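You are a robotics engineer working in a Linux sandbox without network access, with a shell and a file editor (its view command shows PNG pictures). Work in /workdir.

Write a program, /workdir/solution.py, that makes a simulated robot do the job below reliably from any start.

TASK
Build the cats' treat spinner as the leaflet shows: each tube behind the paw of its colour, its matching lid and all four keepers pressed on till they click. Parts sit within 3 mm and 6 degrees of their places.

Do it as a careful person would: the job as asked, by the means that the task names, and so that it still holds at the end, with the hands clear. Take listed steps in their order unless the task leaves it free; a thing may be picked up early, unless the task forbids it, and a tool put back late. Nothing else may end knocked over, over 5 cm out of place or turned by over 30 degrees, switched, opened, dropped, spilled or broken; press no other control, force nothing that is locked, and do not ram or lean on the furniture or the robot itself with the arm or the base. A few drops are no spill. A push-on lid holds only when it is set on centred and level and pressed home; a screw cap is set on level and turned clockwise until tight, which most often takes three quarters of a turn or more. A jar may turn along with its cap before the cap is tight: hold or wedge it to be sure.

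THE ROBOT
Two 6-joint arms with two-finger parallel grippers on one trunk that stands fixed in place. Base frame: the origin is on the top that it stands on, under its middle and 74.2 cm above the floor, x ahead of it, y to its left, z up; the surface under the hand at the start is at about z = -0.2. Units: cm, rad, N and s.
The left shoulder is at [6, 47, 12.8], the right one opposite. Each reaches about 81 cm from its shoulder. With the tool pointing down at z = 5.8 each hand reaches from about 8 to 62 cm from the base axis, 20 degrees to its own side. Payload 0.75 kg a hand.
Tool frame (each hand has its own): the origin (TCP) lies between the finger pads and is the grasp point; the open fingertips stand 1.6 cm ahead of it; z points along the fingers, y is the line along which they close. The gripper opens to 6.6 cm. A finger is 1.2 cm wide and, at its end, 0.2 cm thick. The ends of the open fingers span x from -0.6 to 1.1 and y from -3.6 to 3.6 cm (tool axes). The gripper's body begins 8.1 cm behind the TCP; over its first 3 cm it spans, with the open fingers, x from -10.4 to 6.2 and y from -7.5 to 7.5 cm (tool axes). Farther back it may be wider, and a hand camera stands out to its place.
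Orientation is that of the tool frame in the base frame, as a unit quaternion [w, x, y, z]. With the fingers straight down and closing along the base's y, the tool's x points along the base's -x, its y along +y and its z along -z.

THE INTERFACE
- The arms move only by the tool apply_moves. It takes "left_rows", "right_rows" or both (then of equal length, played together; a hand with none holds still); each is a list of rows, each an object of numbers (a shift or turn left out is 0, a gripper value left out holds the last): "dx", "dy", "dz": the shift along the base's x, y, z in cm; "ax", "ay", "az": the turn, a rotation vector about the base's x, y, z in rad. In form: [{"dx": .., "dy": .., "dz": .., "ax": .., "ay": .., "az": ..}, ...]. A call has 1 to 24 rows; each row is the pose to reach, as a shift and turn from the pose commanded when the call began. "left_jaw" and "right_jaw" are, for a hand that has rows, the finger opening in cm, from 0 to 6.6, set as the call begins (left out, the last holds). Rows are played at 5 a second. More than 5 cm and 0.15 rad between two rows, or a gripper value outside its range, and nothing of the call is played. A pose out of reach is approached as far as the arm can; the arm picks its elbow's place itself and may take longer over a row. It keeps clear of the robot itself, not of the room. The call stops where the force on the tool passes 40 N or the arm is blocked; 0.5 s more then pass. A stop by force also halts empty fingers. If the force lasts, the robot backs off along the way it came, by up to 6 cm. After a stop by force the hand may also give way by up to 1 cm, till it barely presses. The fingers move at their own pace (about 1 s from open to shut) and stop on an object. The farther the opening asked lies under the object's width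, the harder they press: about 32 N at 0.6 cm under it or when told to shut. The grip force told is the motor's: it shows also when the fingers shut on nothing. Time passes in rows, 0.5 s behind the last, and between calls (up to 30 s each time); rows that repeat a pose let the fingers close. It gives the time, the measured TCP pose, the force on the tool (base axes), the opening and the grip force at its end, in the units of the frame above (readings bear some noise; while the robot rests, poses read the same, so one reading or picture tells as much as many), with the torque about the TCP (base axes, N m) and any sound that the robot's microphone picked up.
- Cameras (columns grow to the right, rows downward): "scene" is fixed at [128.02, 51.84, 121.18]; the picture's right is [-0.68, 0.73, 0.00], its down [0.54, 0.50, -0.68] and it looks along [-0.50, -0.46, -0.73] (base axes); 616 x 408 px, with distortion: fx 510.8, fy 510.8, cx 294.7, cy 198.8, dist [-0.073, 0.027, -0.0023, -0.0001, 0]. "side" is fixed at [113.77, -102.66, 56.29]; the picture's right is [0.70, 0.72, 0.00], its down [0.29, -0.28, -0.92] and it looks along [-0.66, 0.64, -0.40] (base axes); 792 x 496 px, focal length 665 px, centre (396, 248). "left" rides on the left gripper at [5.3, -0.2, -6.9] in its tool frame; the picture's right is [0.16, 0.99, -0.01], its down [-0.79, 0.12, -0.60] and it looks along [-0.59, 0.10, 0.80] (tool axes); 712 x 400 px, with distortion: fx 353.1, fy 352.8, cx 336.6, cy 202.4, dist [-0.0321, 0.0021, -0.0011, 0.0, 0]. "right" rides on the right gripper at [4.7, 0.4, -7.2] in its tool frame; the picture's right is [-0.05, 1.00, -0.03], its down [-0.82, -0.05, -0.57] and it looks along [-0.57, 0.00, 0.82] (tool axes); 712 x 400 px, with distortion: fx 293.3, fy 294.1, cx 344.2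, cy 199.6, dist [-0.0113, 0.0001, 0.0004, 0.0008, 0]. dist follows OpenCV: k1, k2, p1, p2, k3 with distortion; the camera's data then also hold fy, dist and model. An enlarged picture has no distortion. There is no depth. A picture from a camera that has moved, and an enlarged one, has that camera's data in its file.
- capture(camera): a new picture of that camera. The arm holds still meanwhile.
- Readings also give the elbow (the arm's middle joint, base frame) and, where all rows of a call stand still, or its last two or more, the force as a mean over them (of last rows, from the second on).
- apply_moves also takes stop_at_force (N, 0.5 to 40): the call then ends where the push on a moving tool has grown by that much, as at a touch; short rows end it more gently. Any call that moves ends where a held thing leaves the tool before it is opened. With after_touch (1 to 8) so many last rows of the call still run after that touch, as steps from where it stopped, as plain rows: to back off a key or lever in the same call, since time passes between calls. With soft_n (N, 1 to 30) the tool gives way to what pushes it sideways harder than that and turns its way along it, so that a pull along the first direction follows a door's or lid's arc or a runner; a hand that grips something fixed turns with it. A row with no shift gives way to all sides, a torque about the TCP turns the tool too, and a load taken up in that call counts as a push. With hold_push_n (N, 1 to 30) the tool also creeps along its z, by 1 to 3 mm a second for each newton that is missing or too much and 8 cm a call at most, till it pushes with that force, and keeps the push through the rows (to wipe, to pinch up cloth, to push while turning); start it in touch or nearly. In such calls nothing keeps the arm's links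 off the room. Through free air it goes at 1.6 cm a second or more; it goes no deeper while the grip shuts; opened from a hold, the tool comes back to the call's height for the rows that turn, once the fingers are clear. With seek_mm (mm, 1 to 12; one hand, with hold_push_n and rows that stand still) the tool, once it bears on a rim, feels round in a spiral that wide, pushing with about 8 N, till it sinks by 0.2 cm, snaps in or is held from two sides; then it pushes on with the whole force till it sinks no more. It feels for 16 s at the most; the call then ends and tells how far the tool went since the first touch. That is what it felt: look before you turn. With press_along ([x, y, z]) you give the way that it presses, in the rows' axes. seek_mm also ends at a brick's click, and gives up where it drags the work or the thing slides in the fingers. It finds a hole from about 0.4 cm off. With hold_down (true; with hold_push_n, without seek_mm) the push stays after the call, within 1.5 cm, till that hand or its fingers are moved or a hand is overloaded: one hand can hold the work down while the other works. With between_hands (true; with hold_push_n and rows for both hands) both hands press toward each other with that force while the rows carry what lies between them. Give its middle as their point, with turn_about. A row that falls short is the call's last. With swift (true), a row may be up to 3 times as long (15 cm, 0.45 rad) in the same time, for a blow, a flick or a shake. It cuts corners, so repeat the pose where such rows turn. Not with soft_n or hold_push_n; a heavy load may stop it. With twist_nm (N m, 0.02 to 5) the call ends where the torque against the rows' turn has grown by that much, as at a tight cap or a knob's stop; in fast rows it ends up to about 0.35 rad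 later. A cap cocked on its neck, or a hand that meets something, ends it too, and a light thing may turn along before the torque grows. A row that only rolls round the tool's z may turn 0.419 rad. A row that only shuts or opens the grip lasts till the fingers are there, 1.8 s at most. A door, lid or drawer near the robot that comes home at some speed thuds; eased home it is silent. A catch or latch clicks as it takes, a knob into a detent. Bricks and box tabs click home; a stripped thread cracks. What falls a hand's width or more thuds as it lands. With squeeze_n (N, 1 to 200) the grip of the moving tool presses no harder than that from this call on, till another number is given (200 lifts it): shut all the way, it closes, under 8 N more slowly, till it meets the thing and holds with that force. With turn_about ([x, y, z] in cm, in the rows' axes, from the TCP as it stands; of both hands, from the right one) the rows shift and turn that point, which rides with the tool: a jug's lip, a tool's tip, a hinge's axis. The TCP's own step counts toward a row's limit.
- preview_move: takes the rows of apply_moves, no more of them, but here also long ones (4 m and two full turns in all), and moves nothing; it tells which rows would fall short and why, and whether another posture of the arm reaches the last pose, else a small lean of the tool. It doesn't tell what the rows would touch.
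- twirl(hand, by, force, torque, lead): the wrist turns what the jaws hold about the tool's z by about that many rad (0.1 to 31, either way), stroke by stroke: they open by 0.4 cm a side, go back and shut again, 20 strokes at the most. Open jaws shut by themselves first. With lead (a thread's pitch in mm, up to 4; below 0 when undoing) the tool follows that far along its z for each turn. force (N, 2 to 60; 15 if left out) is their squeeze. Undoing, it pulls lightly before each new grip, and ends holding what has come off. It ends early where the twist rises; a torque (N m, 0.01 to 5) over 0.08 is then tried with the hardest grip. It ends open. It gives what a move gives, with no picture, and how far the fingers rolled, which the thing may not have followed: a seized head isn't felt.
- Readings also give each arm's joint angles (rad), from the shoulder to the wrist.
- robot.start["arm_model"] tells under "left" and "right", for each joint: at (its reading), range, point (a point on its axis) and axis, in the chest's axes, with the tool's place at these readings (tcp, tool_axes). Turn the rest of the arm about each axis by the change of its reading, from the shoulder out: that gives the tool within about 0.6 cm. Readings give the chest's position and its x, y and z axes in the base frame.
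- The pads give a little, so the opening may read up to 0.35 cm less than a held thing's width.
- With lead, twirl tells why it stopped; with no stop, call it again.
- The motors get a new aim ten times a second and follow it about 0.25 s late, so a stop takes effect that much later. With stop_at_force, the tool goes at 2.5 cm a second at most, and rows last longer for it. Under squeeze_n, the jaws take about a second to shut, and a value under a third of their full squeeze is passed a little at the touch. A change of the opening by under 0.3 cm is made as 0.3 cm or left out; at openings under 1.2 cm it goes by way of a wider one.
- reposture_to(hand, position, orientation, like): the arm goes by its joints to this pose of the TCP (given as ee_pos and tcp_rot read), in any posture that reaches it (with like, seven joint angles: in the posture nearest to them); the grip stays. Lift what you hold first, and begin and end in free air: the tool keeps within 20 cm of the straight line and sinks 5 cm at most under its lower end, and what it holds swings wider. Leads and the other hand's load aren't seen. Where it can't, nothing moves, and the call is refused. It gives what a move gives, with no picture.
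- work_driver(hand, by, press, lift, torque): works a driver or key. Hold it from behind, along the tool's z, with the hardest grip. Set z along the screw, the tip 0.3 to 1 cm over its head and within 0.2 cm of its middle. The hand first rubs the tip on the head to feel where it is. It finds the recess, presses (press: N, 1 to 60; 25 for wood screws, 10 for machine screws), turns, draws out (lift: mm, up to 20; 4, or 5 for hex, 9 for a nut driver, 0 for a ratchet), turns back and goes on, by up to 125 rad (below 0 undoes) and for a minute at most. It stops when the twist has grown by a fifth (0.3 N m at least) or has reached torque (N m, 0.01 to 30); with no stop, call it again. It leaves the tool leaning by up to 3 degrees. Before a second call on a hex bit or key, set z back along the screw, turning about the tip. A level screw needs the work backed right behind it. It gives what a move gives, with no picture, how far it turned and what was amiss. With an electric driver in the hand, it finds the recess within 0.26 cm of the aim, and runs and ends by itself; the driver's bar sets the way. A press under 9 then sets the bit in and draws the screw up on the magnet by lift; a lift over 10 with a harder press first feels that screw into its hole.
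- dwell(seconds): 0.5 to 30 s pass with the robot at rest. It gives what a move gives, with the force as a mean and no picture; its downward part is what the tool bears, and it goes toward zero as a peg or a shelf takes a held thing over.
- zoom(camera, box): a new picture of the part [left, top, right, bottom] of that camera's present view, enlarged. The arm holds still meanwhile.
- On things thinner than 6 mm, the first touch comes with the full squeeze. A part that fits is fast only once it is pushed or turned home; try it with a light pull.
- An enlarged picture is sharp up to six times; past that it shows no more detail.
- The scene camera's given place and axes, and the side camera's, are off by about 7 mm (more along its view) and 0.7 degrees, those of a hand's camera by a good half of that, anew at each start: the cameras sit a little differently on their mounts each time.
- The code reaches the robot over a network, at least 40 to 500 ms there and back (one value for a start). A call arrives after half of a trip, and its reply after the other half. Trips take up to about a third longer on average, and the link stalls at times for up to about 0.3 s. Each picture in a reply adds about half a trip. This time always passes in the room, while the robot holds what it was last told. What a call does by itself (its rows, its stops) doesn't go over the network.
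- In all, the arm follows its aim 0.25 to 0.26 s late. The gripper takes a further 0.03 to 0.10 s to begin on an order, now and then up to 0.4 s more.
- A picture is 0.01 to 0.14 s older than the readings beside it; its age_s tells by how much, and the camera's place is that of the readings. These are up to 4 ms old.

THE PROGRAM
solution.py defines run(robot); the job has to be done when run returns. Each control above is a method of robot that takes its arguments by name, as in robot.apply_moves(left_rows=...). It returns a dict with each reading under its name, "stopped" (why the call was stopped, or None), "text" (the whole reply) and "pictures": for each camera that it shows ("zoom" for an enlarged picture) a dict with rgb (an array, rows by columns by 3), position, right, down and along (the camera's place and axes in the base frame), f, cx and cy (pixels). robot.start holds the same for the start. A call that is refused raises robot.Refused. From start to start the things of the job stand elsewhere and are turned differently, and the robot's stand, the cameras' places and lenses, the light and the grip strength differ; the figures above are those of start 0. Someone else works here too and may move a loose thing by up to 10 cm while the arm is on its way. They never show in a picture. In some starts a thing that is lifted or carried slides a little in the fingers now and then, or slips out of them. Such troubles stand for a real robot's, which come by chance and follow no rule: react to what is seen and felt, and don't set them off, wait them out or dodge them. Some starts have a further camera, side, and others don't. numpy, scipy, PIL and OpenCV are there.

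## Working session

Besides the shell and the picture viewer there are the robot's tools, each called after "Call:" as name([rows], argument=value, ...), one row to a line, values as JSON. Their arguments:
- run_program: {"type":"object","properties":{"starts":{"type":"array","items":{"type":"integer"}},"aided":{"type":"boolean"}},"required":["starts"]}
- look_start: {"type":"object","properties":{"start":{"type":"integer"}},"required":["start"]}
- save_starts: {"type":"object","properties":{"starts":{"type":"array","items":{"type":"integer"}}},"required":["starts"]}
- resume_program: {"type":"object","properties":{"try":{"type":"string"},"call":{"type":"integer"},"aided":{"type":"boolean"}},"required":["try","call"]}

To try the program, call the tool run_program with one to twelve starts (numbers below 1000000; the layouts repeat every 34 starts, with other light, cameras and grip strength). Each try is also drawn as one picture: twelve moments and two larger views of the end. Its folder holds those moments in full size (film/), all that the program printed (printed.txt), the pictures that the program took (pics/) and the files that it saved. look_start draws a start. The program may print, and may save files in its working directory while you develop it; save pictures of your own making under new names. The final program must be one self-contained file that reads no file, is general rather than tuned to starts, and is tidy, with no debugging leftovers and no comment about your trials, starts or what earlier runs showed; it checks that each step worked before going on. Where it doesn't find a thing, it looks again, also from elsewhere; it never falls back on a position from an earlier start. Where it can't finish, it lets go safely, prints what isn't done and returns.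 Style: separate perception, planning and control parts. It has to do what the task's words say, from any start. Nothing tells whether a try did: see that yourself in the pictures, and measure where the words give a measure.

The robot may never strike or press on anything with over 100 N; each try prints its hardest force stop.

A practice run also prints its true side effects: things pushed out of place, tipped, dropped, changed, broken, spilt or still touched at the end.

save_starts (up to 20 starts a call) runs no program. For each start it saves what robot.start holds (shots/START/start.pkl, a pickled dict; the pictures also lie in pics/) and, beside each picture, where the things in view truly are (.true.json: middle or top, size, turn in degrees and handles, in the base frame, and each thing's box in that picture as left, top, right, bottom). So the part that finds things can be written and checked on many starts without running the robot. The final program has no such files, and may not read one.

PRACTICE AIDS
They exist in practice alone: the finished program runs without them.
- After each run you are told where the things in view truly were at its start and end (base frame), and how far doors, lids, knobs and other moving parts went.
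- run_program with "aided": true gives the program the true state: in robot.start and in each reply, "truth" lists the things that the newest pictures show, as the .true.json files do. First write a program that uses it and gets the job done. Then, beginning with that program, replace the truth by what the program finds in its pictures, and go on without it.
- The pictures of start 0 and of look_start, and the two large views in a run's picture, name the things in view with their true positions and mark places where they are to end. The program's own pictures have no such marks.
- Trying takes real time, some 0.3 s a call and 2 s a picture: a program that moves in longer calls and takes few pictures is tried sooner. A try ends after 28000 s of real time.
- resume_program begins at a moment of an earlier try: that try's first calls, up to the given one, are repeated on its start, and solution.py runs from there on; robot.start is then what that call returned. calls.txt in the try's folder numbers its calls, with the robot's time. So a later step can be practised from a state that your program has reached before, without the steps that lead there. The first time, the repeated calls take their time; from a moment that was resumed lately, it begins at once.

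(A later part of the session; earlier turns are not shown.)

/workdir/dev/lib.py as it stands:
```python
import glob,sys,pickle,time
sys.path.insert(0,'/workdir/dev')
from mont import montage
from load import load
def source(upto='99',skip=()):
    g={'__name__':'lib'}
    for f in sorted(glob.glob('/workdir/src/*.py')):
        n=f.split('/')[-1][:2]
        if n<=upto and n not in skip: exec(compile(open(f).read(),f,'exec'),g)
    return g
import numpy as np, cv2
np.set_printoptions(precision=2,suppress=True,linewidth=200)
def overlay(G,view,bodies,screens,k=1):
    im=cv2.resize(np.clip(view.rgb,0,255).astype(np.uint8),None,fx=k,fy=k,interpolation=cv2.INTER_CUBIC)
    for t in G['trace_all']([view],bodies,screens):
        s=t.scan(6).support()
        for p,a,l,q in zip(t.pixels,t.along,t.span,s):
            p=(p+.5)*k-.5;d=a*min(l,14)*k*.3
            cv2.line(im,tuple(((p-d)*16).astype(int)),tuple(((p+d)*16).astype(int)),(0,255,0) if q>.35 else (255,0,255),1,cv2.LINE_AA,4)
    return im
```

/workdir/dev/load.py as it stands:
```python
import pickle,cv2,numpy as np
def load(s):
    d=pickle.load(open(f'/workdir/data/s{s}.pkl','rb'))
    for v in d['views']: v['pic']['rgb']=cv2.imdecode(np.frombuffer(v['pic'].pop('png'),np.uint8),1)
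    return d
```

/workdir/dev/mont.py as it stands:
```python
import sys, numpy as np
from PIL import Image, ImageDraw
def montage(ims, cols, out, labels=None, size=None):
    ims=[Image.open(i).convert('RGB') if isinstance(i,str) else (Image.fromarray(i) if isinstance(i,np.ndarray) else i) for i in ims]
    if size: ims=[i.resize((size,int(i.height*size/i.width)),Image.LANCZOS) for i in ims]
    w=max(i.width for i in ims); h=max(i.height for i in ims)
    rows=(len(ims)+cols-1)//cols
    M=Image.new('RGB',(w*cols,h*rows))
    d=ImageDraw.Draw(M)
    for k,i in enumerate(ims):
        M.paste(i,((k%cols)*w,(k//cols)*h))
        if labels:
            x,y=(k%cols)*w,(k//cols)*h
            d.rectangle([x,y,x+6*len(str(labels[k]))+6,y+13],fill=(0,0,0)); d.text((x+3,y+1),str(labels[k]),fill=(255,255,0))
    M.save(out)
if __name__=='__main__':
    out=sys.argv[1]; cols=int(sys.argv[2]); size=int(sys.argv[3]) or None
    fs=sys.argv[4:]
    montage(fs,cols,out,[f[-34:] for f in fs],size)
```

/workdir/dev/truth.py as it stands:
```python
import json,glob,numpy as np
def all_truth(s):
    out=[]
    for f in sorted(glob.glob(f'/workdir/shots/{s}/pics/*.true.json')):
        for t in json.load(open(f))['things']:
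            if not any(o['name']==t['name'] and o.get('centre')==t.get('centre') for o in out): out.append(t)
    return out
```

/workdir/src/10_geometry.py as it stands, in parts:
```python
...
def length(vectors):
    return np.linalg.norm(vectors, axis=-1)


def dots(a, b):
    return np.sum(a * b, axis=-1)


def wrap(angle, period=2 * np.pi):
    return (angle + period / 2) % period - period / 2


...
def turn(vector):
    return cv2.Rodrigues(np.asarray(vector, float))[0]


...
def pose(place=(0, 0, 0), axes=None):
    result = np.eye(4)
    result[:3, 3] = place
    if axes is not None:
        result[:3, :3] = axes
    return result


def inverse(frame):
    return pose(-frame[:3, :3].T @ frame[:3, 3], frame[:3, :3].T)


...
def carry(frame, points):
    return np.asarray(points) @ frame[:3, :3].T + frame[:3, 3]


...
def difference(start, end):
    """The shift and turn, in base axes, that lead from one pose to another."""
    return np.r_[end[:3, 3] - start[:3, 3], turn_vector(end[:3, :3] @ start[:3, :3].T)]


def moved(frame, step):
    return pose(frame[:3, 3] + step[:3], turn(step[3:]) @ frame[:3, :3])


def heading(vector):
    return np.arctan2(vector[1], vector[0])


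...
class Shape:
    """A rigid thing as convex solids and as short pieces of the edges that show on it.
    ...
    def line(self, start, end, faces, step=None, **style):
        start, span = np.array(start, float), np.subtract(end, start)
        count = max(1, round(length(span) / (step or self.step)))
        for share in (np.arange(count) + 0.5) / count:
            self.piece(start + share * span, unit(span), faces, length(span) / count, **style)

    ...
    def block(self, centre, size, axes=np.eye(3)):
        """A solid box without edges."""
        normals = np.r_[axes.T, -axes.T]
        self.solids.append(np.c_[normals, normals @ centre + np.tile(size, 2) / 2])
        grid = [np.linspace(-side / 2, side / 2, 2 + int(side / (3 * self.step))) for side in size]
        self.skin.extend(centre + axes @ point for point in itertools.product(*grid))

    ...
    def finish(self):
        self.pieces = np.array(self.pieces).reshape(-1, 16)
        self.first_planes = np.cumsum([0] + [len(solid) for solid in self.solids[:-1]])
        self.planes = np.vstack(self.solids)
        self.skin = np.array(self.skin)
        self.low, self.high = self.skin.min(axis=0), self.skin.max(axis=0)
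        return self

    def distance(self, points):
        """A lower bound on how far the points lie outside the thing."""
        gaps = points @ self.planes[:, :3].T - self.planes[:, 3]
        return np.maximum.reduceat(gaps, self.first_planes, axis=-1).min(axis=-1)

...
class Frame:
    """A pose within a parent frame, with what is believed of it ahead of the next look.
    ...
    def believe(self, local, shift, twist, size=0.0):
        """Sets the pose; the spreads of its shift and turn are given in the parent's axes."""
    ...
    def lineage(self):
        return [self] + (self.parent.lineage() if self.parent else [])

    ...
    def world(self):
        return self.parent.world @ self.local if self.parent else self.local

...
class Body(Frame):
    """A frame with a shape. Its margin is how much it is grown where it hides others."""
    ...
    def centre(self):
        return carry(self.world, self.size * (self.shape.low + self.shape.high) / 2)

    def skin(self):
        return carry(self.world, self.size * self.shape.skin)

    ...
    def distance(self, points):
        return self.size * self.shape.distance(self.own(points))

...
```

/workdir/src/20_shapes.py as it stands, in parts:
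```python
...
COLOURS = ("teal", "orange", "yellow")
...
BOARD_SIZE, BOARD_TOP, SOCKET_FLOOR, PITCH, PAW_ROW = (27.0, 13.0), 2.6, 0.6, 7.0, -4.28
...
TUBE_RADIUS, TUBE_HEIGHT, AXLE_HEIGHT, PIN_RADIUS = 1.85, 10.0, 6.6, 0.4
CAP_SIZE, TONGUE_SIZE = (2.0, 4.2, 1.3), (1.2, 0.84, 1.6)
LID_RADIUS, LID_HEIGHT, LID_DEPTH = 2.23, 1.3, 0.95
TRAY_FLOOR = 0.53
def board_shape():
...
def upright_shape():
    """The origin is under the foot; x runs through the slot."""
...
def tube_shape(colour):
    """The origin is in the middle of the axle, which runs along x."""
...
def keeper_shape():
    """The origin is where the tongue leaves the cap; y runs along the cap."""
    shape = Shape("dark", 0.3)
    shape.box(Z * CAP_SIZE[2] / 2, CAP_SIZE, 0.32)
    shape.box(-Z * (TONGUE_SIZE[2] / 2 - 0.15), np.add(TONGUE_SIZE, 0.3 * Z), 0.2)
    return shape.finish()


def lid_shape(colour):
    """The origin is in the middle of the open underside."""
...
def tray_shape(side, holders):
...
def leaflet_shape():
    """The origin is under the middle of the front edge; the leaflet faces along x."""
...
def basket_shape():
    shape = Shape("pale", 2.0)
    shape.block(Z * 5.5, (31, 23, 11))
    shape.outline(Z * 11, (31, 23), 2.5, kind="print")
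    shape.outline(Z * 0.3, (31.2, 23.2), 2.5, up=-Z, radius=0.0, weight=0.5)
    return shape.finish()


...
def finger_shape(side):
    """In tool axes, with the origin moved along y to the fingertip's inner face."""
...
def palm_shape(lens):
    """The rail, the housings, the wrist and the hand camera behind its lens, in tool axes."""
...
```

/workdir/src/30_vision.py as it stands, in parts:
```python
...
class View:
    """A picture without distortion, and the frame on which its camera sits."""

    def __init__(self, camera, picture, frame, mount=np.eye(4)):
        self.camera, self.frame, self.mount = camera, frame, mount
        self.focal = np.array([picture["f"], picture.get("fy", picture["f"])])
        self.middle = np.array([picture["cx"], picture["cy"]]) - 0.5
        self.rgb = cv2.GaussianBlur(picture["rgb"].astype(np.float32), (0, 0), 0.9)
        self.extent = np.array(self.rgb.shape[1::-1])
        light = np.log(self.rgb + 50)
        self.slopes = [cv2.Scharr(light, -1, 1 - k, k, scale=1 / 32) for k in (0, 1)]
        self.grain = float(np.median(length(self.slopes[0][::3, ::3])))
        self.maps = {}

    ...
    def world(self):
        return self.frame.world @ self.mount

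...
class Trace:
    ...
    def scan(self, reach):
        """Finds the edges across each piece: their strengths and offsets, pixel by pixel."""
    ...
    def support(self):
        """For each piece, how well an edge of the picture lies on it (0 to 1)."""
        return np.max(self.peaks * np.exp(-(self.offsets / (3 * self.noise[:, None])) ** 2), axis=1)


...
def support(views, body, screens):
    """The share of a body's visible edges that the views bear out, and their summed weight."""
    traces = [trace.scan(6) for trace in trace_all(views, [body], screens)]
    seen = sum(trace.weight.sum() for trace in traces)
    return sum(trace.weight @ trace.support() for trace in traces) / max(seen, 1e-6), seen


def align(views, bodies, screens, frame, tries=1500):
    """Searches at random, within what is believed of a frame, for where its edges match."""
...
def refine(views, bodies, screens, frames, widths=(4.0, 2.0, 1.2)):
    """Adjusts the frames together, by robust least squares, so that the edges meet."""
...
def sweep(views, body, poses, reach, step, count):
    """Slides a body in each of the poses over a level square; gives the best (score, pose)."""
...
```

View /workdir/view/m1.png

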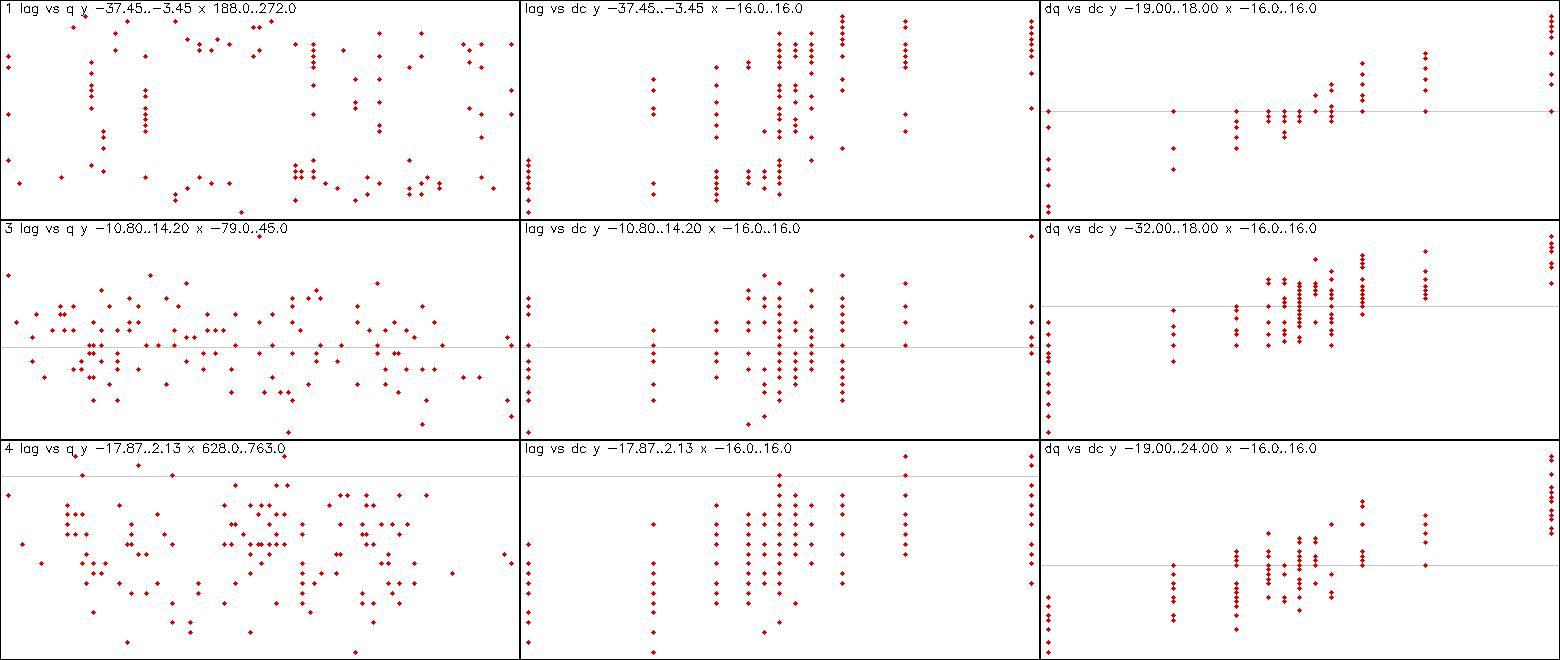

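```bash
cd /workdir/dev; python3 -c "
from lib import *; import kin0
for s in (0,3):
  D=pickle.load(open(f'../runs/009_start{s}/id.pkl','rb'))
  lag=np.array([d[0]-d[1] for d in D])*1e3
  tau=np.array([kin0.fk('right',d[1],True)[1].T@np.r_[d[3]/100,d[4]] for d in D])
  for j in range(6):
    a,b=np.polyfit(lag[:,j],tau[:,j],1); print(j,'Nm/rad',round(a*1e3,1),'zero at',round(-b/a,1),'resid mrad',round(np.std(tau[:,j]-a*lag[:,j]-b)/abs(a),1),'tau range',tau[:,j].min().round(2),tau[:,j].max().round(2))
  print('F',np.array([d[3] for d in D]).mean(0),np.array([d[3] for d in D]).std(0), 'dt',np.diff([d[5] for d in D])[[0,1,2,120]])
d=load(3)
for v in d['views'][:2]: print({k:v['pic'][k] for k in v['pic'] if k!='rgb'})
print({k:x for k,x in d['start']['pictures']['scene'].items() if k!='rgb'}); print(d['start']['arm_model']['right'])
"
```

```text
0 Nm/rad -27.2 zero at -0.1 resid mrad 10.4 tau range -0.71 0.85
1 Nm/rad -46.5 zero at -16.9 resid mrad 14.3 tau range -1.57 2.31
2 Nm/rad -159.8 zero at -6.7 resid mrad 4.6 tau range -2.62 2.37
3 Nm/rad -6.7 zero at -1.0 resid mrad 14.3 tau range -0.23 0.26
4 Nm/rad -21.1 zero at -13.2 resid mrad 38.1 tau range -1.56 1.53
5 Nm/rad -5.7 zero at -0.8 resid mrad 9.2 tau range -0.13 0.14
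F [ 0.72  0.65 -0.  ] [3.38 3.08 1.72] dt [0.8 0.8 0.8 1.2]
0 Nm/rad -39.0 zero at -0.1 resid mrad 7.6 tau range -0.9 0.89
1 Nm/rad -41.4 zero at -16.6 resid mrad 14.0 tau range -1.55 1.84
2 Nm/rad -161.9 zero at -7.4 resid mrad 4.9 tau range -2.28 2.29
3 Nm/rad -4.1 zero at -1.8 resid mrad 24.9 tau range -0.31 0.27
4 Nm/rad -66.7 zero at -9.4 resid mrad 10.5 tau range -1.42 1.3
5 Nm/rad -3.6 zero at -1.1 resid mrad 14.8 tau range -0.13 0.16
F [0.89 0.78 0.04] [3.13 3.05 1.51] dt [0.8 0.8 0.8 1.3]
{'position': array([109.6 , -61.22,  62.14]), 'right': array([0.59, 0.81, 0.  ]), 'down': array([ 0.45, -0.33, -0.83]), 'along': array([-0.67,  0.49, -0.56]), 'f': 1010.6, 'cx': 525.3, 'cy': 7.1, 'age_s': 0.051}
{'position': array([109.6 , -61.22,  62.14]), 'right': array([0.59, 0.81, 0.  ]), 'down': array([ 0.45, -0.33, -0.83]), 'along': array([-0.67,  0.49, -0.56]), 'f': 1264.8, 'cx': 208.4, 'cy': 131.0, 'age_s': 0.035}
{'position': array([109.6 , -61.22,  62.14]), 'right': array([0.59, 0.81, 0.  ]), 'down': array([ 0.45, -0.33, -0.83]), 'along': array([-0.67,  0.49, -0.56]), 'f': 507.7, 'cx': 296.4, 'cy': 193.9, 'fy': 507.0, 'dist': array([-0.09,  0.02,  0.  ,  0.  ,  0.  ]), 'model': 'radial', 'age_s': 0.04}
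{'at': [0.69447, 0.06702, 0.0, 1.52681, 0.00035, 1.5708, 0.68818], 'range': [[-3.05433, 3.05433], [-1.81514, 1.22173], [0.0, 0.0], [0.03491, 3.10669], [-3.05433, 3.05433], [-1.8326, 2.19911], [-3.05433, 3.05433]], 'point': [[6.0, -47.0, -4.8], [6.0, -47.0, 0.0], [6.0, -47.0, 0.0], [12.11, -41.91, 29.54], [27.47, -29.12, 29.08], [35.16, -22.72, 28.85], [34.97, -22.87, 18.38]], 'axis': [[0.0, 0.0, 1.0], [-0.6399, 0.7684, 0.0], [0.0, 0.0, 0.0], [-0.6399, 0.7684, 0.0], [0.7682, 0.6397, -0.023], [-0.6399, 0.7685, 0.0003], [-0.0178, -0.0145, -0.9997]], 'slides': [False, False, False, False, False, False, False], 'tcp': [34.81, -23.01, 8.88], 'tool_axes': [[-0.9998, -0.0052, 0.0171], [-0.0055, 0.9999, -0.0144], [-0.017, -0.0145, -0.9998]]}
```

```bash
cd /workdir && cat > src/15_kinematics.py <<'EOF'
# ======================================================================================
# Kinematics
# ======================================================================================

SHOULDERS = {"left": np.array([6, 47, 12.81]), "right": np.array([6, -47, 12.81])}
READING_SIGNS = {"left": np.array([-1, 1, 1, -1, 1, -1]), "right": np.ones(6)}
LINKS = ((Z, 0 * Z), (Y, 5.955 * X + 30 * Z), (Y, 30 * Z), (Z, 0 * Z), (Y, 0 * Z), (Z, 19.977 * Z))
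JOINT_RANGES = np.array([[-3.0, -1.75, 0.2, -3.0, 0.2, -3.0], [3.0, 1.21, 3.0, 3.0, 2.15, 3.0]])


def turns(axis, angles):
    cross, angles = np.cross(np.eye(3), axis), np.asarray(angles)[..., None, None]
    return np.eye(3) + np.sin(angles) * cross + (1 - np.cos(angles)) * (cross @ cross)


def link_poses(side, joints):
    """The pose of each link's far end, for one set of joint angles or for many."""
    frame, frames = pose(SHOULDERS[side]), []
    for (axis, span), angles in zip(LINKS, np.moveaxis(joints, -1, 0)):
        link = np.tile(np.eye(4), np.shape(angles) + (1, 1))
        link[..., :3, :3] = turns(axis, angles)
        frame = frame @ link @ pose(span)
        frames.append(frame)
    return frames


def tool_pose(side, joints):
    return link_poses(side, joints)[-1]


def joint_rates(side, joints, point):
    """How a point of the hand shifts, and how the hand turns, with each joint."""
    frames = link_poses(side, joints)
    axes = np.array([frame[:3, :3] @ axis for frame, (axis, _) in zip(frames, LINKS)])
    pivots = np.array([carry(frame, -span) for frame, (_, span) in zip(frames, LINKS)])
    return np.c_[np.cross(axes, point - pivots), axes].T


def solve_joints(side, tools):
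    """Joint angles for tool poses, with the elbow up; a pose too far off stretches the arm."""
    upper, fore, hand = (length(LINKS[k][1]) for k in (1, 2, 5))
    crook = np.arctan2(LINKS[1][1][0], LINKS[1][1][2])
    x, y, z = np.moveaxis(tools[..., :3, 3] - hand * tools[..., :3, 2] - SHOULDERS[side], -1, 0)
    cosine = (x * x + y * y + z * z - upper ** 2 - fore ** 2) / (2 * upper * fore)
    bend, waist = np.arccos(np.clip(cosine, -1, 1)), np.arctan2(y, x)
    pitch = (np.arctan2(np.hypot(x, y), z)
             - np.arctan2(fore * np.sin(bend), upper + fore * np.cos(bend)))
    wrist = turns(Y, -pitch - bend) @ turns(Z, -waist) @ tools[..., :3, :3]
    return np.stack([waist, pitch - crook, bend + crook,
                     np.arctan2(wrist[..., 1, 2], wrist[..., 0, 2]),
                     np.arccos(np.clip(wrist[..., 2, 2], -1, 1)),
                     np.arctan2(wrist[..., 2, 1], -wrist[..., 2, 0])], axis=-1)


def joint_room(joints):
    """How far the joint that is nearest to an end of its range still is from it."""
    return np.minimum(joints - JOINT_RANGES[0], JOINT_RANGES[1] - joints).min(axis=-1)


def tilted_tool(place, azimuth, tilt):
    """A tool pose whose fingers point down and, by the tilt, toward the azimuth."""
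    return pose(place, turns(Z, azimuth) @ turns(Y, np.pi - tilt))
EOF
cd dev; cat dims.py | sed -n 1,200p | grep -n "def scene" -A28; python3 -c "
from lib import *; import kin0
G=source('15'); globals().update(G)
for z in (5,14):
 for t in (0,20,30,45,60,70):
  r=np.arange(40,85,.25); T=np.array([tilted_tool([6+x,-47,z],0,t*DEG) for x in r]); q=solve_joints('right',T); ok=joint_room(q)>.03
  print(z,t,r[ok].min(),r[ok].max(),q[ok][-1],np.abs(tool_pose('right',q[ok])-T[ok]).max())
"
```

```text
42:def scene(s):
43-    d=load(s); cams={}; views=[]
44-    for v in d['views']:
45-        if v['tag']!='survey': continue
46-        if v['cam'] not in cams:
47-            cams[v['cam']]=f=Frame(); f.believe(campose(v['pic']),.7,.01)
48-        views.append(View(v['cam'],v['pic'],cams[v['cam']]))
49-    T=[t for t in d['start']['truth'] if t['name'] in N]; sc=T[0]['size'][0]/27; bodies=[]
50-    for t in T:
51-        k=N[t['name']]; tone=None
52-        if k in('tube','lid'):
53-            c=np.array(t['centre'])+([1.3,0,.7] if k=='lid' else [0,0,4]); v=[v for v in views if v.shows(c)][0]
54-            tone=max(['teal','orange','yellow'],key=lambda n:tone_match(v.colours(c[None]),n)[0])
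55-        b=Body(k,mk(k,D[k],tone),size=sc); b.tone=tone
56-        b.believe(pose(t['centre'][:2]+[t['foot_top_z'][0]],turn(Z*t['yaw']*DEG)),.04,.05 if t['tilt'] else (.003,.003,.01)); bodies.append(b)
57-    for c in cams.values():
58-        for _ in range(2): align(views,bodies,bodies,c)
59-    refine(views,bodies,bodies,list(cams.values())+bodies)
60-    return views,bodies,list(cams.values())
61-if __name__=='__main__':
62-    t0=time.time(); S=[scene(s) for s in[3,35,107,2022]]; print(time.time()-t0)
63-    keys=[(k,n) for k in D if k!='tray' for n in D[k] if (k,n)!=('board','L')]
64-    for width in [8,5,3,2,1.5,1.2]:
65-        Hs=np.eye(len(keys))/.3**2; g=np.zeros(len(keys))
66-        for views,bodies,cams in S:
67-            for b in bodies: b.shape=mk(b.kind,D[b.kind],b.tone)
68-            refine(views,bodies,bodies,cams+bodies,(2,))
69-            for b in bodies:
70-                alt={i:mk(k,{**D[k],n:D[k][n]+1e-4},b.tone).pieces for i,(k,n) in enumerate(keys) if k==b.kind}
5 0 40.0 59.25 [0.   1.12 0.31 0.   1.72 0.  ] 1.4210854715202004e-14
5 20 40.0 66.25 [0.   1.12 0.34 0.   1.33 0.  ] 2.1316282072803006e-14
5 30 40.0 69.75 [0.   1.17 0.3  0.   1.15 0.  ] 2.842170943040401e-14
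5 45 60.75 74.0 [0.   1.16 0.42 0.   0.78 0.  ] 2.842170943040401e-14
5 60 74.75 77.0 [0.   1.17 0.53 0.   0.39 0.  ] 1.4210854715202004e-14Traceback (most recent call last):
  File "<string>", line 7, in <module>
    print(z,t,r[ok].min(),r[ok].max(),q[ok][-1],np.abs(tool_pose('right',q[ok])-T[ok]).max())
              ~~~~~~~~~^^
    return umr_minimum(a, axis, None, out, keepdims, initial, where)
ValueError: zero-size array to reduction operation minimum which has no identity
```

```bash
cd /workdir && cat >> src/20_shapes.py <<'EOF'


def link_shape(centre, size):
    shape = Shape("dark", 1.2)
    shape.block(np.array(centre, float), size)
    return shape.finish()


LINK_SHAPES = {1: link_shape((-4, 0, -15), (8, 10, 35)), 2: link_shape((0, 0, -15), (5.5, 8, 35))}
EOF
cat > src/35_robot_model.py <<'EOF'
# ======================================================================================
# Perception: the robot's cameras and hands
# ======================================================================================

def camera_pose(picture):
    axes = np.c_[picture["right"], picture["down"], picture["along"]]
    return pose(picture["position"], Rotation.from_matrix(axes).as_matrix())


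class Camera(Frame):
    def __init__(self, robot, name, parent=None):
        self.robot, self.name, self.data = robot, name, robot.start["pictures"][name]
        super().__init__(camera_pose(self.data), parent)

    def view(self, points=None):
        """Takes a picture, enlarged as far as it still holds the points."""
        extent = np.array(self.data["rgb"].shape[1::-1], float)
        box = np.r_[0, 0, extent]
        if points is not None:
            seen = carry(inverse(self.world), points)
            rays = seen[:, :2] / np.maximum(seen[:, 2:], 1)
            rays *= 1 + self.data.get("dist", [0])[0] * np.minimum(dots(rays, rays), 0.6)[:, None]
            pixels = np.clip(self.data["f"] * rays + (self.data["cx"], self.data["cy"]), 0, extent)
            low, high = pixels.min(axis=0), pixels.max(axis=0)
            half = extent / 2 * max(*(high - low) / extent, 1 / 6)
            middle = np.clip((low + high) / 2, half, extent - half)
            box = np.r_[middle - half, middle + half]
        reply = self.robot.zoom(camera=self.name, box=box.round(1).tolist())
        return View(reply["pictures"]["zoom"], self)


class PoseErrors:
    """Learns, as a Gaussian process over postures, how far a tool lies from its reading."""

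    JOINT_OFFSETS = np.array([0.007, 0.007, 0.007, 0.04, 0.04, 0.04])
    DRIFT = np.diag([0.08] * 3 + [0.003] * 3) ** 2
    JITTER = np.diag([0.04] * 3 + [0.002] * 3) ** 2

    def __init__(self, side):
        self.side, self.postures, self.errors = side, np.zeros((0, 6)), np.zeros(0)
        self.bases, self.kernel = np.zeros((0, 18)), np.zeros((0, 0))
        self.inverse_kernel = self.kernel

    def relate(self, joints):
        """The posture's basis, and its error's covariance with itself and with those seen."""
        tool = tool_pose(self.side, joints)
        place, axes = tool[:3, 3], tool[:3, :3]
        stand = np.diag([1.0] * 3 + [0.008] * 3)
        stand[:3, 3:] = 0.008 * np.cross(np.eye(3), place - 50 * X).T
        basis = np.c_[joint_rates(self.side, joints, place) * self.JOINT_OFFSETS, stand,
                      np.kron(np.diag([0.2, 0.004]), axes)]
        nearness = np.exp(-(length(self.postures - joints) / 0.4) ** 2)
        return (basis, basis @ basis.T + self.DRIFT + self.JITTER,
                basis @ self.bases.T + np.kron(nearness, self.DRIFT).reshape(6, -1))

    def expect(self, joints):
        _, own, shared = self.relate(joints)
        gain = shared @ self.inverse_kernel
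        return gain @ self.errors, own - gain @ shared.T

    def learn(self, joints, error, cov):
        basis, own, shared = self.relate(joints)
        self.postures, self.errors = np.r_[self.postures, [joints]], np.r_[self.errors, error]
        self.bases = np.r_[self.bases, basis]
        self.kernel = np.block([[self.kernel, shared.T], [shared, own + cov]])
        self.inverse_kernel = np.linalg.inv(self.kernel)


class Hand:
    """What is known of one arm: its readings, its true pose and what it holds."""

    def __init__(self, robot, side):
        self.side, self.errors, self.tool, self.held = side, PoseErrors(side), Frame(), None
        self.fingers = [Body("finger", finger_shape(sign), parent=self.tool, margin=0.1)
                        for sign in (1, -1)]
        self.links = {k: Body("link", shape) for k, shape in LINK_SHAPES.items()}
        self.read(robot.start)
        self.camera = Camera(robot, side, self.tool)
        self.camera.believe(inverse(self.reading) @ self.camera.local, 0.3, 0.005)
        self.palm = Body("palm", palm_shape(self.camera.local), parent=self.tool)

    @property
    def bodies(self):
        return [*self.fingers, self.palm, *self.links.values()]

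    def read(self, reply):
        place, rotation, angles, force, self.width, self.squeeze = (
            reply[f"{self.side}_{name}"] for name in
            ("ee_pos", "tcp_rot", "joint angles", "force", "grip_width", "grasp_force"))
        self.reading = pose(place, Rotation.from_quat(np.roll(rotation, -1)).as_matrix())
        self.joints = solve_joints(self.side, self.reading)
        self.flipped = np.delete(angles, 2)[4] < 0
        self.force = np.array(force)
        for finger, sign in zip(self.fingers, (1, -1)):
            finger.local = pose(sign * self.width / 2 * Y)
        frames = link_poses(self.side, self.joints)
        for k, link in self.links.items():
            link.local = frames[k]
        self.predict()

    def predict(self):
        error, cov = self.errors.expect(self.joints)
        self.tool.believe(moved(self.reading, error), 0, 0)
        axes = np.kron(np.eye(2), self.tool.local[:3, :3])
        self.tool.cov[:6, :6] = axes.T @ cov @ axes

    def learn(self):
        """Takes the tool's pose, as just fitted to the pictures, into the model of errors."""
        axes = np.kron(np.eye(2), self.tool.local[:3, :3])
        self.errors.learn(self.joints, difference(self.reading, self.tool.local),
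                          2 * axes @ self.tool.fitted_cov[:6, :6] @ axes.T)

    def joints_for(self, tool):
        """The joint readings at which the tool truly has this pose."""
        joints = solve_joints(self.side, tool)
        for _ in range(3):
            joints = solve_joints(self.side, moved(tool, -self.errors.expect(joints)[0]))
        return joints

    def fit_camera(self):
        """Finds how the camera sits on its bracket from where it sees the fingers."""
        views = [self.camera.view()]
        align(views, self.fingers, [], self.camera)
        refine(views, self.fingers, [], [self.camera], (6.0, 3.0, 1.5))
        self.camera.mean, self.camera.cov = self.camera.local, self.camera.fitted_cov
        self.palm.shape = palm_shape(self.camera.local)
EOF
python3 - <<'EOF'
import re
p='/workdir/src/30_vision.py'; s=open(p).read()
s=s.replace('''    """A picture without distortion, and the frame on which its camera sits."""

    def __init__(self, camera, picture, frame, mount=np.eye(4)):
        self.camera, self.frame, self.mount = camera, frame, mount
''','''    """A picture without distortion, and the frame of the camera that took it."""

    def __init__(self, picture, frame):
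        self.frame = frame
''').replace("return self.frame.world @ self.mount","return self.frame.world")
open(p,'w').write(s)
EOF
cat > dev/fake.py <<'EOF'
"""offline robot: zooms of the fixed cameras made from stored pictures"""
import pickle,cv2,numpy as np
from load import load
from truth import all_truth
class Fake:
    def __init__(s,n,shots=False,log=None):
        if log: s.start=log[0]; s.zooms=log[1]; s.truth=all_truth(n%34)
        elif shots: s.start=pickle.load(open(f'/workdir/shots/{n}/start.pkl','rb')); s.zooms=[]; s.truth=all_truth(n)
        else:
            d=s.d=load(n); s.start=d['start']; s.zooms=[(v['cam'],v['pic']) for v in d['views'] if v['tag']=='survey']; s.truth=s.start['truth']
    def zoom(s,camera,box):
        p=s.start['pictures'][camera]; h,w=p['rgb'].shape[:2]; k=w/(box[2]-box[0])
        f,cx,cy=p['f']*k,(p['cx']-box[0])*k,(p['cy']-box[1])*k
        x,y=np.meshgrid((np.arange(w)+.5-cx)/f,(np.arange(h)+.5-cy)/f); r=x*x+y*y; D=p.get('dist',[0,0]); g=1+D[0]*r+D[1]*r*r
        im=cv2.remap(p['rgb'],np.float32(x*g*p['f']+p['cx']-.5),np.float32(y*g*p.get('fy',p['f'])+p['cy']-.5),cv2.INTER_CUBIC)
        for c,q in sorted(s.zooms,key=lambda z:z[1]['f']):
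            if c==camera: cv2.remap(q['rgb'],np.float32(x*q['f']+q['cx']-.5),np.float32(y*q['f']+q['cy']-.5),cv2.INTER_LINEAR,im,cv2.BORDER_TRANSPARENT)
        return {'pictures':{'zoom':dict(rgb=im,f=f,cx=cx,cy=cy)}}
EOF
cat > dev/t_board.py <<'EOF'
from lib import *; from fake import Fake
G=source('35'); globals().update({k:v for k,v in G.items() if k!='__name__'})
ims=[]
for n,sh in [(3,0),(7,0),(35,0),(107,0),(1015,0),(2022,0)]+[(i,1) for i in range(0,34,3)]:
    R=Fake(n,sh); t=[t for t in R.truth if t['name']=='spinner board'][0]; table=Frame(pose(-.5*Z))
    for c in('scene','side'):
        t0=time.time(); cam=Camera(R,c); v=cam.view(np.array([[x,y,0] for x in(25,72) for y in(-40,40)]))
        b=Body('board',board_shape(),parent=table); out=[]
        for size in (.96,1.04):
            b.size=b.mean_size=size
            for sc,P in sweep([v],b,[pose(50*X,turn(Z*a*DEG)) for a in range(0,360,5)],35,.6,4):
                b.size=size; b.believe(P,(.5,.5,0),(0,0,.04),.03); align([v],[b],[b],b,600); refine([v],[b],[b],[b]); out.append((support([v],b,[b])[0],sc,*(b.place[:2]-t['centre'][:2]),wrap(heading(b.local[:,0])/DEG-t['yaw'],360),b.size/(t['size'][0]/27)))
        out=np.array(sorted(out)[::-1]); good=(length(out[:,2:4])<6)&(abs(out[:,4])<5)
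        print(n,c,good[0],out[0],'best wrong',out[~good][0][[0,1,4]],round(time.time()-t0,1))
EOF
cd dev; python3 t_board.py
```

```text
Traceback (most recent call last):
  File "/workdir/dev/t_board.py", line 7, in <module>
    t0=time.time(); cam=Camera(R,c); v=cam.view(np.array([[x,y,0] for x in(25,72) for y in(-40,40)]))
                                       ~~~~~~~~^^^^^^^^^^^^^^^^^^^^^^^^^^^^^^^^^^^^^^^^^^^^^^^^^^^^^^
  File "/workdir/src/35_robot_model.py", line 17, in view
    extent = np.array(self.data["rgb"].shape[1::-1], float)
                      ^^^^^^^^^^^^^^^^^^^^^^
AttributeError: 'tuple' object has no attribute 'shape'
```

```bash
cd /workdir; ls runs; ls runs/*start107/pics | head -5; python3 - <<'EOF'
p='/workdir/dev/fake.py'; s=open(p).read()
s=s.replace("s.truth=s.start['truth']\n","s.truth=s.start['truth']\n            import glob\n            for c,p in s.start['pictures'].items():\n                f=glob.glob(f'/workdir/runs/*start{n}/pics/000_{c}.png')+glob.glob(f'/workdir/shots/{n}/pics/000_{c}.png'); p['rgb']=cv2.imread(f[0])[...,::-1].copy() if f else np.full(p['rgb'],128,np.uint8)\n")
open(p,'w').write(s)
EOF
cd dev; python3 t_board.py
```

```text
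003_start0
004_start0
005_start0
006_start0
007_start1015
007_start107
007_start2022
007_start3
007_start35
007_start7
008_start0
009_start0
009_start3
000_left.json
000_left.png
000_right.json
000_right.png
000_scene.json
3 scene True [ 0.81  0.57  0.56 -1.21  1.24  0.98] best wrong [0.55 0.42 1.32] 1.6
3 side True [ 0.71  0.38 -0.67 -1.18  0.51  1.01] best wrong [0.46 0.35 0.48] 1.7
7 scene True [ 0.75  0.56  0.01 -1.29  0.02  0.99] best wrong [0.48 0.39 0.02] 1.5
7 side True [ 0.67  0.52 -1.77 -0.85 -0.41  1.02] best wrong [ 0.46  0.37 -0.26] 1.6
35 scene True [ 0.78  0.46 -1.62 -2.    0.64  1.02] best wrong [0.55 0.37 0.53] 1.6
35 side True [ 0.74  0.4   0.2  -0.22  0.23  1.01] best wrong [0.49 0.39 0.16] 1.7
107 scene True [ 0.79  0.55  1.32 -0.43  0.26  0.98] best wrong [0.53 0.4  0.25] 1.6
107 side True [0.76 0.51 1.78 2.44 0.39 0.98] best wrong [0.49 0.42 0.47] 1.8
1015 scene True [ 0.78  0.61 -0.12  0.64  0.12  1.01] best wrong [0.53 0.44 0.13] 1.5
1015 side True [ 0.78  0.51 -0.7   0.46 -0.77  1.  ] best wrong [ 0.54  0.43 -1.01] 1.6
2022 scene True [ 0.75  0.41 -0.71  1.06  0.44  0.99] best wrong [0.49 0.39 0.55] 1.6
2022 side True [ 0.77  0.54  0.81 -1.18  0.19  0.98] best wrong [0.53 0.39 0.21] 1.7
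0 scene True [ 0.75  0.47 -0.07  0.58  0.26  0.99] best wrong [0.5  0.36 0.04] 1.5
0 side True [ 0.7   0.5  -0.64  1.41 -0.58  1.02] best wrong [ 0.46  0.4  -0.68] 1.8
3 scene True [ 0.74  0.58  0.6  -1.16  1.24  0.98] best wrong [0.49 0.43 1.04] 1.7
3 side True [ 0.64  0.37 -0.69 -1.13  0.6   1.02] best wrong [0.43 0.37 0.78] 1.9
6 scene True [ 0.55  0.49 -0.93  1.46  0.06  1.01] best wrong [0.39 0.37 0.08] 1.7
6 side True [ 0.69  0.53 -0.49 -0.04  0.41  1.02] best wrong [0.44 0.4  0.28] 1.8
9 scene True [ 0.68  0.54  0.73  0.63 -0.21  0.99] best wrong [ 0.44  0.37 -0.43] 1.7
9 side True [ 0.67  0.4   0.2  -0.81 -0.62  0.99] best wrong [ 0.43  0.39 -0.72] 1.8
12 scene True [ 0.56  0.49  0.63 -0.16  0.11  1.01] best wrong [0.34 0.36 0.23] 1.5
12 side True [ 0.6   0.54  1.98 -2.52 -0.72  0.97] best wrong [ 0.44  0.43 -0.4 ] 1.7
15 scene True [ 0.56  0.51  1.6   0.47 -0.85  1.01] best wrong [ 0.34  0.35 -0.64] 1.5
15 side True [ 0.54  0.41 -1.06 -2.15  0.46  1.03] best wrong [  0.29   0.38 178.06] 1.7
18 scene True [ 0.6   0.45  0.41  1.41 -0.01  0.99] best wrong [0.42 0.41 0.01] 1.5
18 side True [ 0.72  0.48  1.16  0.52 -0.31  0.99] best wrong [ 0.48  0.39 -0.72] 1.6
21 scene True [ 0.67  0.54  1.82 -0.47 -0.9   1.  ] best wrong [ 0.42  0.34 -0.83] 1.5
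21 side True [ 0.62  0.51 -0.89  2.93 -0.43  1.03] best wrong [ 0.28  0.37 -1.11] 1.6
24 scene True [ 0.54  0.47  0.25 -2.68  0.67  0.98] best wrong [0.35 0.36 0.53] 1.5
24 side True [ 0.52  0.43  0.51 -1.8   0.7   0.98] best wrong [  0.24   0.38 122.2 ] 1.6
27 scene True [ 0.7   0.42  1.17 -0.76  0.09  0.99] best wrong [0.48 0.45 0.01] 1.5
27 side True [ 0.48  0.37 -0.23 -0.43  0.14  1.  ] best wrong [  0.32   0.33 177.94] 1.6
30 scene True [ 0.57  0.51 -0.21  0.89  0.3   1.01] best wrong [0.36 0.37 0.41] 1.5
30 side True [ 0.58  0.41 -1.42 -1.28 -0.64  1.02] best wrong [ 0.43  0.4  -0.53] 1.7
33 scene True [ 0.68  0.53 -0.96  0.26 -0.79  1.02] best wrong [ 0.42  0.33 -0.87] 1.6
33 side True [ 0.71  0.45  1.12  0.71 -0.57  0.98] best wrong [ 0.46  0.38 -0.53] 1.6
```

```bash
cd /workdir && cat >> src/20_shapes.py <<'EOF'


def rest(height, axis=X, angle=0):
    return pose(height * Z, turn(axis * angle * DEG))


RESTS = {  # how each kind of part can lie on a level floor; the first is its way up in the spinner
    "upright": [rest(0), rest(0.7, Y, 90), rest(1.8, X, 90)],
    "tube": [rest(AXLE_HEIGHT), rest(TUBE_RADIUS, X, 90), rest(TUBE_HEIGHT - AXLE_HEIGHT, X, 180)],
    "keeper": [rest(TONGUE_SIZE[2]), rest(1.0, Y, 90), rest(1.35, X, 45), rest(1.3, X, 180),
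               rest(2.1, X, 90)],
    "lid": [rest(0), rest(LID_HEIGHT, X, 180)]}
SYMMETRY = {"upright": 2, "tube": 2, "keeper": 2, "lid": 24}
EOF
cat > src/40_scene.py <<'EOF'
# ======================================================================================
# Perception: the scene
# ======================================================================================

class Trouble(Exception):
    """A step did not work out."""


def square(centre, reach, heights=(0,)):
    return np.array([(centre[0] + x, centre[1] + y, z)
                     for x in (-reach, reach) for y in (-reach, reach) for z in heights])


def disc(centre, reach, heights=(0,)):
    return np.array([np.r_[centre[:2], z] + reach * turn(Z * k * np.pi / 6)[0]
                     for k in range(12) for z in heights])


def spun(local, centre, span=360, step=10):
    """A pose, turned about the vertical in steps of degrees and put over a point."""
    return [pose((*centre[:2], 0), turn(Z * angle * DEG)) @ local
            for angle in np.arange(-span / 2, span / 2, step)]


class Scene:
    """Where everything is, as far as the pictures have shown it."""

    def __init__(self, robot):
        self.hands = {side: Hand(robot, side) for side in SHOULDERS}
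        self.cameras = [Camera(robot, name) for name in ("scene", "side")
                        if name in robot.start["pictures"]]
        self.table = Frame()
        self.table.believe(pose(-0.4 * Z), 0.5 * Z, 0)
        for camera in self.cameras:
            camera.believe(camera.local, 0.8, 0.011)
        self.things, self.board, self.paws = [], None, COLOURS

    def of_kind(self, *kinds):
        return [thing for thing in self.things if thing.kind in kinds]

    @property
    def screens(self):
        return self.things + [body for hand in self.hands.values() for body in hand.bodies]

    @property
    def landmarks(self):
        """The things that stand still and whose shapes are known exactly."""
        return [thing for thing in self.of_kind("board", "tray", *RESTS)
                if self.table in thing.lineage()]

    def floor(self, place):
        """How high over the table a part would lie at this place."""
        for thing in self.of_kind("board", "tray"):
            if np.all(np.abs(thing.own(place)[:2]) < thing.shape.high[:2]):
                return thing.size * (BOARD_TOP if thing is self.board else TRAY_FLOOR)
        return 0.0

    def merit(self, views, body):
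        """How well the views bear a body out; what little is seen of it counts for less."""
        share, seen = support(views, body, self.screens + [body])
        return share * seen / (seen + 8)

    def candidates(self, views, model, poses, reach, step, count, tipping=0.0, sizing=0.0):
        """Copies of a model, fitted where the views show something like it."""
        found = []
        for _, local in sweep(views, model, poses, reach, step, count):
            trial = Body(model.kind, model.shape, parent=self.table, size=model.size)
            twist = min(0.15, 1.0 / length(model.shape.high[:2]))
            trial.believe(local, (step, step, tipping), (tipping, tipping, twist), sizing)
            align(views, [trial], self.screens + [trial], trial, 600)
            refine(views, [trial], self.screens + [trial], [trial])
            found.append(trial)
        return found

    def is_free(self, body):
        """Whether a body has its place to itself."""
        others = [thing for thing in self.of_kind("board", *RESTS) if thing is not body]
        return all(thing.distance(body.skin()).min() > -0.25 < body.distance(thing.skin()).min()
                   and length(thing.centre - body.centre) > 1.2 for thing in others)

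    def adopt(self, views, candidates, least):
        """Adds the best of the candidates to the scene, if it is good enough."""
        scored = [(self.merit(views, body), k) for k, body in enumerate(candidates)
                  if body not in self.things and self.is_free(body)]
        DEV.note('adopt', candidates and candidates[0].kind, np.sort([s for s, _ in scored])[::-1][:3])
        if not scored or max(scored)[0] < least:
            return None
        self.things.append(candidates[max(scored)[1]])
        return self.things[-1]

    def adjust(self, views):
        """Makes the fixed cameras, the table's height and the things agree with each other."""
        bodies = self.landmarks
        for body in bodies:
            tipping = 0.06 if body.kind == "keeper" else 0.004 * (body.kind in RESTS)
            if body.kind in RESTS:
                body.size = self.board.size
            body.believe(body.local, (3, 3, 0.06), (tipping, tipping, 0.1), 0.03 * (body.kind not in RESTS))
        self.board.believe(self.board.local, (3, 3, 0), 0.1 * Z, 0.03)
        refine(views, bodies, self.screens, [self.table, *self.cameras, *bodies])

    def find_board(self, middle):
        """Seeks the board in each fixed camera, then brings the cameras into line on it."""
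        found = []
        for camera in self.cameras:
            views = [camera.view(disc(middle, 38))]
            for size in (0.96, 1.04):
                model = Body("board", board_shape(), parent=self.table, size=size)
                for trial in self.candidates(views, model, spun(rest(0), middle, step=5), 30, 0.6, 3,
                                             sizing=0.03):
                    found.append((self.merit(views, trial), trial, camera))
        merit, board, best = max(found, key=lambda entry: entry[0])
        if merit < 0.35:
            return []
        views = [camera.view(disc(board.place, 17)) for camera in self.cameras]
        for camera in self.cameras:
            if camera is not best:
                camera.believe(camera.mean, 1.2, 0.016)
                align(views, [board], [board], camera, 3000)
                camera.cov /= 2
        turned = Body("board", board.shape, board.local @ rest(0, Z, 180), self.table, board.size)
        self.board = self.adopt(views, [board, turned], 0)
        self.adjust(views)
        return views

    def find_tray(self, holders):
        """The uprights' tray stands on the board's right, the tubes' tray on its left."""
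        middle = self.board.place + 4 * X + (-32 if holders else 32) * Y
        views = [camera.view(disc(middle, 32)) for camera in self.cameras]
        model = Body("tray", tray_shape(29 if holders else 30, holders), parent=self.table,
                     size=self.board.size)
        poses = spun(rest(0), middle, 360 if holders else 90, 3)
        return self.adopt(views, self.candidates(views, model, poses, 20, 0.6, 6, sizing=0.01), 0.1)

    def find_parts(self, views, tray, wanted):
        """Seeks, standing on a tray, those of the wanted parts that the scene still lacks."""
        for kind, shape, number in wanted:
            number -= sum(part.shape.tone == shape.tone for part in self.of_kind(kind))
            if number > 0:
                model = Body(kind, shape, parent=self.table, size=self.board.size)
                standing = pose(model.size * (RESTS[kind][0][:3, 3] + TRAY_FLOOR * Z))
                poses = spun(standing, tray.place, 360 / SYMMETRY[kind], 15)
                found = self.candidates(views, model, poses, 16, 0.25, 4 * number,
                                        tipping=0.06 if kind == "keeper" else 0.01)
                for _ in range(number):
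                    self.adopt(views, found, 0.3)

    def find_obstacle(self, kind, shape, middle, span):
        views = [camera.view(disc(middle, 40, (0, shape.high[2]))) for camera in self.cameras]
        model = Body(kind, shape, parent=self.table)
        poses = spun(rest(0), middle, span, 4)
        self.adopt(views, self.candidates(views, model, poses, 28, 1.0, 6, sizing=0.04), 0.1)
        return views
EOF
cat > dev/lib.py <<'EOF'
import glob,sys,pickle,time
sys.path.insert(0,'/workdir/dev')
from mont import montage
from load import load
import numpy as np, cv2
cv2.setNumThreads(1)
np.set_printoptions(precision=2,suppress=True,linewidth=200)
def source(upto='99',skip=()):
    import DEV
    g={'__name__':'lib','DEV':DEV}; DEV.G=g
    for f in sorted(glob.glob('/workdir/src/*.py')):
        n=f.split('/')[-1][:2]
        if n<=upto and n not in skip: exec(compile(open(f).read(),f,'exec'),g)
    del g['__name__']
    return g
def overlay(G,view,bodies,screens,k=1):
    im=cv2.resize(np.clip(view.rgb,0,255).astype(np.uint8),None,fx=k,fy=k,interpolation=cv2.INTER_CUBIC)
    for t in G['trace_all']([view],bodies,screens):
        s=t.scan(6).support()
        for p,a,l,q in zip(t.pixels,t.along,t.span,s):
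            p=(p+.5)*k-.5;d=a*min(l,14)*k*.3
            cv2.line(im,tuple(((p-d)*16).astype(int)),tuple(((p+d)*16).astype(int)),(0,255,0) if q>.35 else (255,0,255),1,cv2.LINE_AA,4)
    return im
EOF
cat > dev/DEV.py <<'EOF'
import numpy as np
G=None; quiet=False
def note(*a):
    if not quiet: print(*[round(float(x),2) if isinstance(x,(float,np.floating)) else x for x in a])
EOF
cat > dev/t_survey.py <<'EOF'
from lib import *; from fake import Fake
G=source('40'); globals().update(G)
N={'spinner board':'board','slotted upright':'upright','treat tube':'tube','black keeper':'keeper','tube lid':'lid'}
ims=[]; mono='mono' in sys.argv
for n in [3,7,35,107,1015,2022]:
    R=Fake(n); t0=time.time(); DEV.quiet=n!=7
    if mono: del R.start['pictures']['side']
    S=Scene(R)
    for h in S.hands.values(): h.read(R.d['views'][0]['read'])
    views=S.find_board(50*X); T=[time.time()-t0]
    for holders,wanted in((True,[('upright',upright_shape(),4),('keeper',keeper_shape(),4)]),(False,[('tube',tube_shape(c),1) for c in COLOURS]+[('lid',lid_shape(c),1) for c in COLOURS])):
        tray=S.find_tray(holders); T.append(time.time()-t0)
        near=[c.view(np.r_[disc(tray.place,17),disc(tray.place,10,(14,))]) for c in S.cameras]; views+=near; S.adjust(views)
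        S.find_parts(near,tray,wanted); S.adjust(views); T.append(time.time()-t0)
    v=S.find_obstacle('leaflet',leaflet_shape(),S.board.place-20*X,90); v2=S.find_obstacle('basket',basket_shape(),np.array([40,-70,0]),180); T.append(time.time()-t0)
    tb=[t for t in R.truth if t['name']=='spinner board'][0]; off=S.board.centre-tb['centre']
    print('START',n,len(S.things),'off',off,'size',np.array([b.size for b in S.of_kind('board','tray')])/(tb['size'][0]/27),'time',np.array(T))
    E=[]
    for t in R.truth:
        if t['name'] in N:
            b=min(S.of_kind(N[t['name']]),key=lambda b:length(b.centre-off-t['centre'])); E.append(f"{b.kind[0]} {length(b.centre-off-t['centre']):.1f}/{wrap(heading(b.world[:,0])/DEG-t['yaw'],360/SYMMETRY.get(b.kind,1)):.0f}")
    print('  ',', '.join(E))
    ims+=[overlay(G,w,S.things,S.screens) for w in(v[0],v2[0],v2[-1])]
montage(ims,3,'../view/m1.png',None,560)
EOF
cd dev; python3 t_survey.py
```

```text
START 3 19 off [-0.79 -0.01 -0.27] size [1.01 1.01 1.03] time [ 2.8   4.5   6.37  7.1   9.68 11.13]
   b 0.0/0, u 0.7/0, u 0.6/-1, u 0.5/0, u 0.4/-0, t 0.5/1, t 0.3/1, t 0.4/-0, k 0.7/0, k 0.6/0, k 0.5/-0, k 0.4/0, l 0.4/7, l 0.3/-6, l 0.4/-2
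adopt board [0.76 0.57]
adopt tray [0.37 0.26 0.23]
adopt upright [0.72 0.63 0.59]
adopt upright [0.7  0.59 0.43]
adopt upright [0.64 0.43 0.36]
adopt upright [0.43 0.36 0.32]
adopt keeper [0.63 0.63 0.62]
adopt keeper [0.63 0.62 0.61]
adopt keeper [0.62 0.61 0.22]
adopt keeper [0.61 0.22 0.11]
adopt tray [0.45 0.25 0.21]
adopt tube [0.53 0.13 0.12]
adopt tube [0.54 0.17 0.16]
adopt tube [0.61 0.2  0.16]
adopt lid [0.63 0.19 0.18]
adopt lid [0.44 0.18 0.17]
adopt lid [0.53 0.19 0.12]
adopt leaflet [0.55 0.39 0.38]
adopt basket [0.36 0.34 0.33]
START 7 19 off [-0.78 -0.01  0.15] size [1.   1.01 0.99] time [ 2.86  4.45  6.37  7.09  9.89 11.34]
   b 0.0/0, u 6.1/-2, u 0.2/-2, u 0.1/-1, u 0.2/-1, t 0.2/-1, t 0.1/1, t 0.1/-1, k 0.3/-0, k 0.3/-1, k 0.2/-0, k 0.2/-1, l 0.1/-4, l 0.1/-0, l 0.1/4
START 35 19 off [-0.58 -0.84 -0.13] size [1.02 1.02 0.98] time [ 2.84  4.55  6.54  7.31 10.21 11.82]
   b 0.0/1, u 0.4/1, u 0.5/1, u 0.4/-2, u 0.2/1, t 0.4/0, t 0.6/-0, t 0.6/1, k 0.6/1, k 0.5/0, k 0.4/-1, k 0.3/1, l 0.4/5, l 0.5/-2, l 0.7/-3
START 107 19 off [-0.47  0.52 -0.09] size [1.   1.   1.01] time [ 3.2   5.15  7.3   8.1  11.02 12.56]
   b 0.0/0, u 0.2/0, u 0.2/-1, u 0.2/0, u 0.1/-0, t 0.1/0, t 0.1/-1, t 0.1/0, k 0.2/0, k 0.2/-1, k 0.2/1, k 0.2/-1, l 0.1/-2, l 0.1/1, l 0.1/-4
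START 1015 19 off [-1.33 -0.33  0.  ] size [1.02 1.02 1.02] time [ 3.07  4.93  6.96  7.75 10.54 12.03]
   b 0.0/-0, u 0.6/-35, u 0.8/-1, u 0.7/-1, u 0.5/0, t 0.5/0, t 0.4/-1, t 0.7/-0, k 0.9/-0, k 0.9/-0, k 0.7/0, k 0.5/0, l 0.7/-2, l 0.5/0, l 0.7/-5
START 2022 19 off [-0.71 -0.24 -0.52] size [1.01 1.01 1.  ] time [ 3.11  5.    7.08  7.85 10.7  12.21]
   b 0.0/0, u 0.5/-0, u 0.4/-0, u 0.4/-0, u 0.2/-0, t 0.3/1, t 0.4/1, t 0.2/0, k 0.4/0, k 0.4/-0, k 0.3/-0, k 0.3/0, l 0.4/-7, l 0.3/-2, l 0.4/5
```

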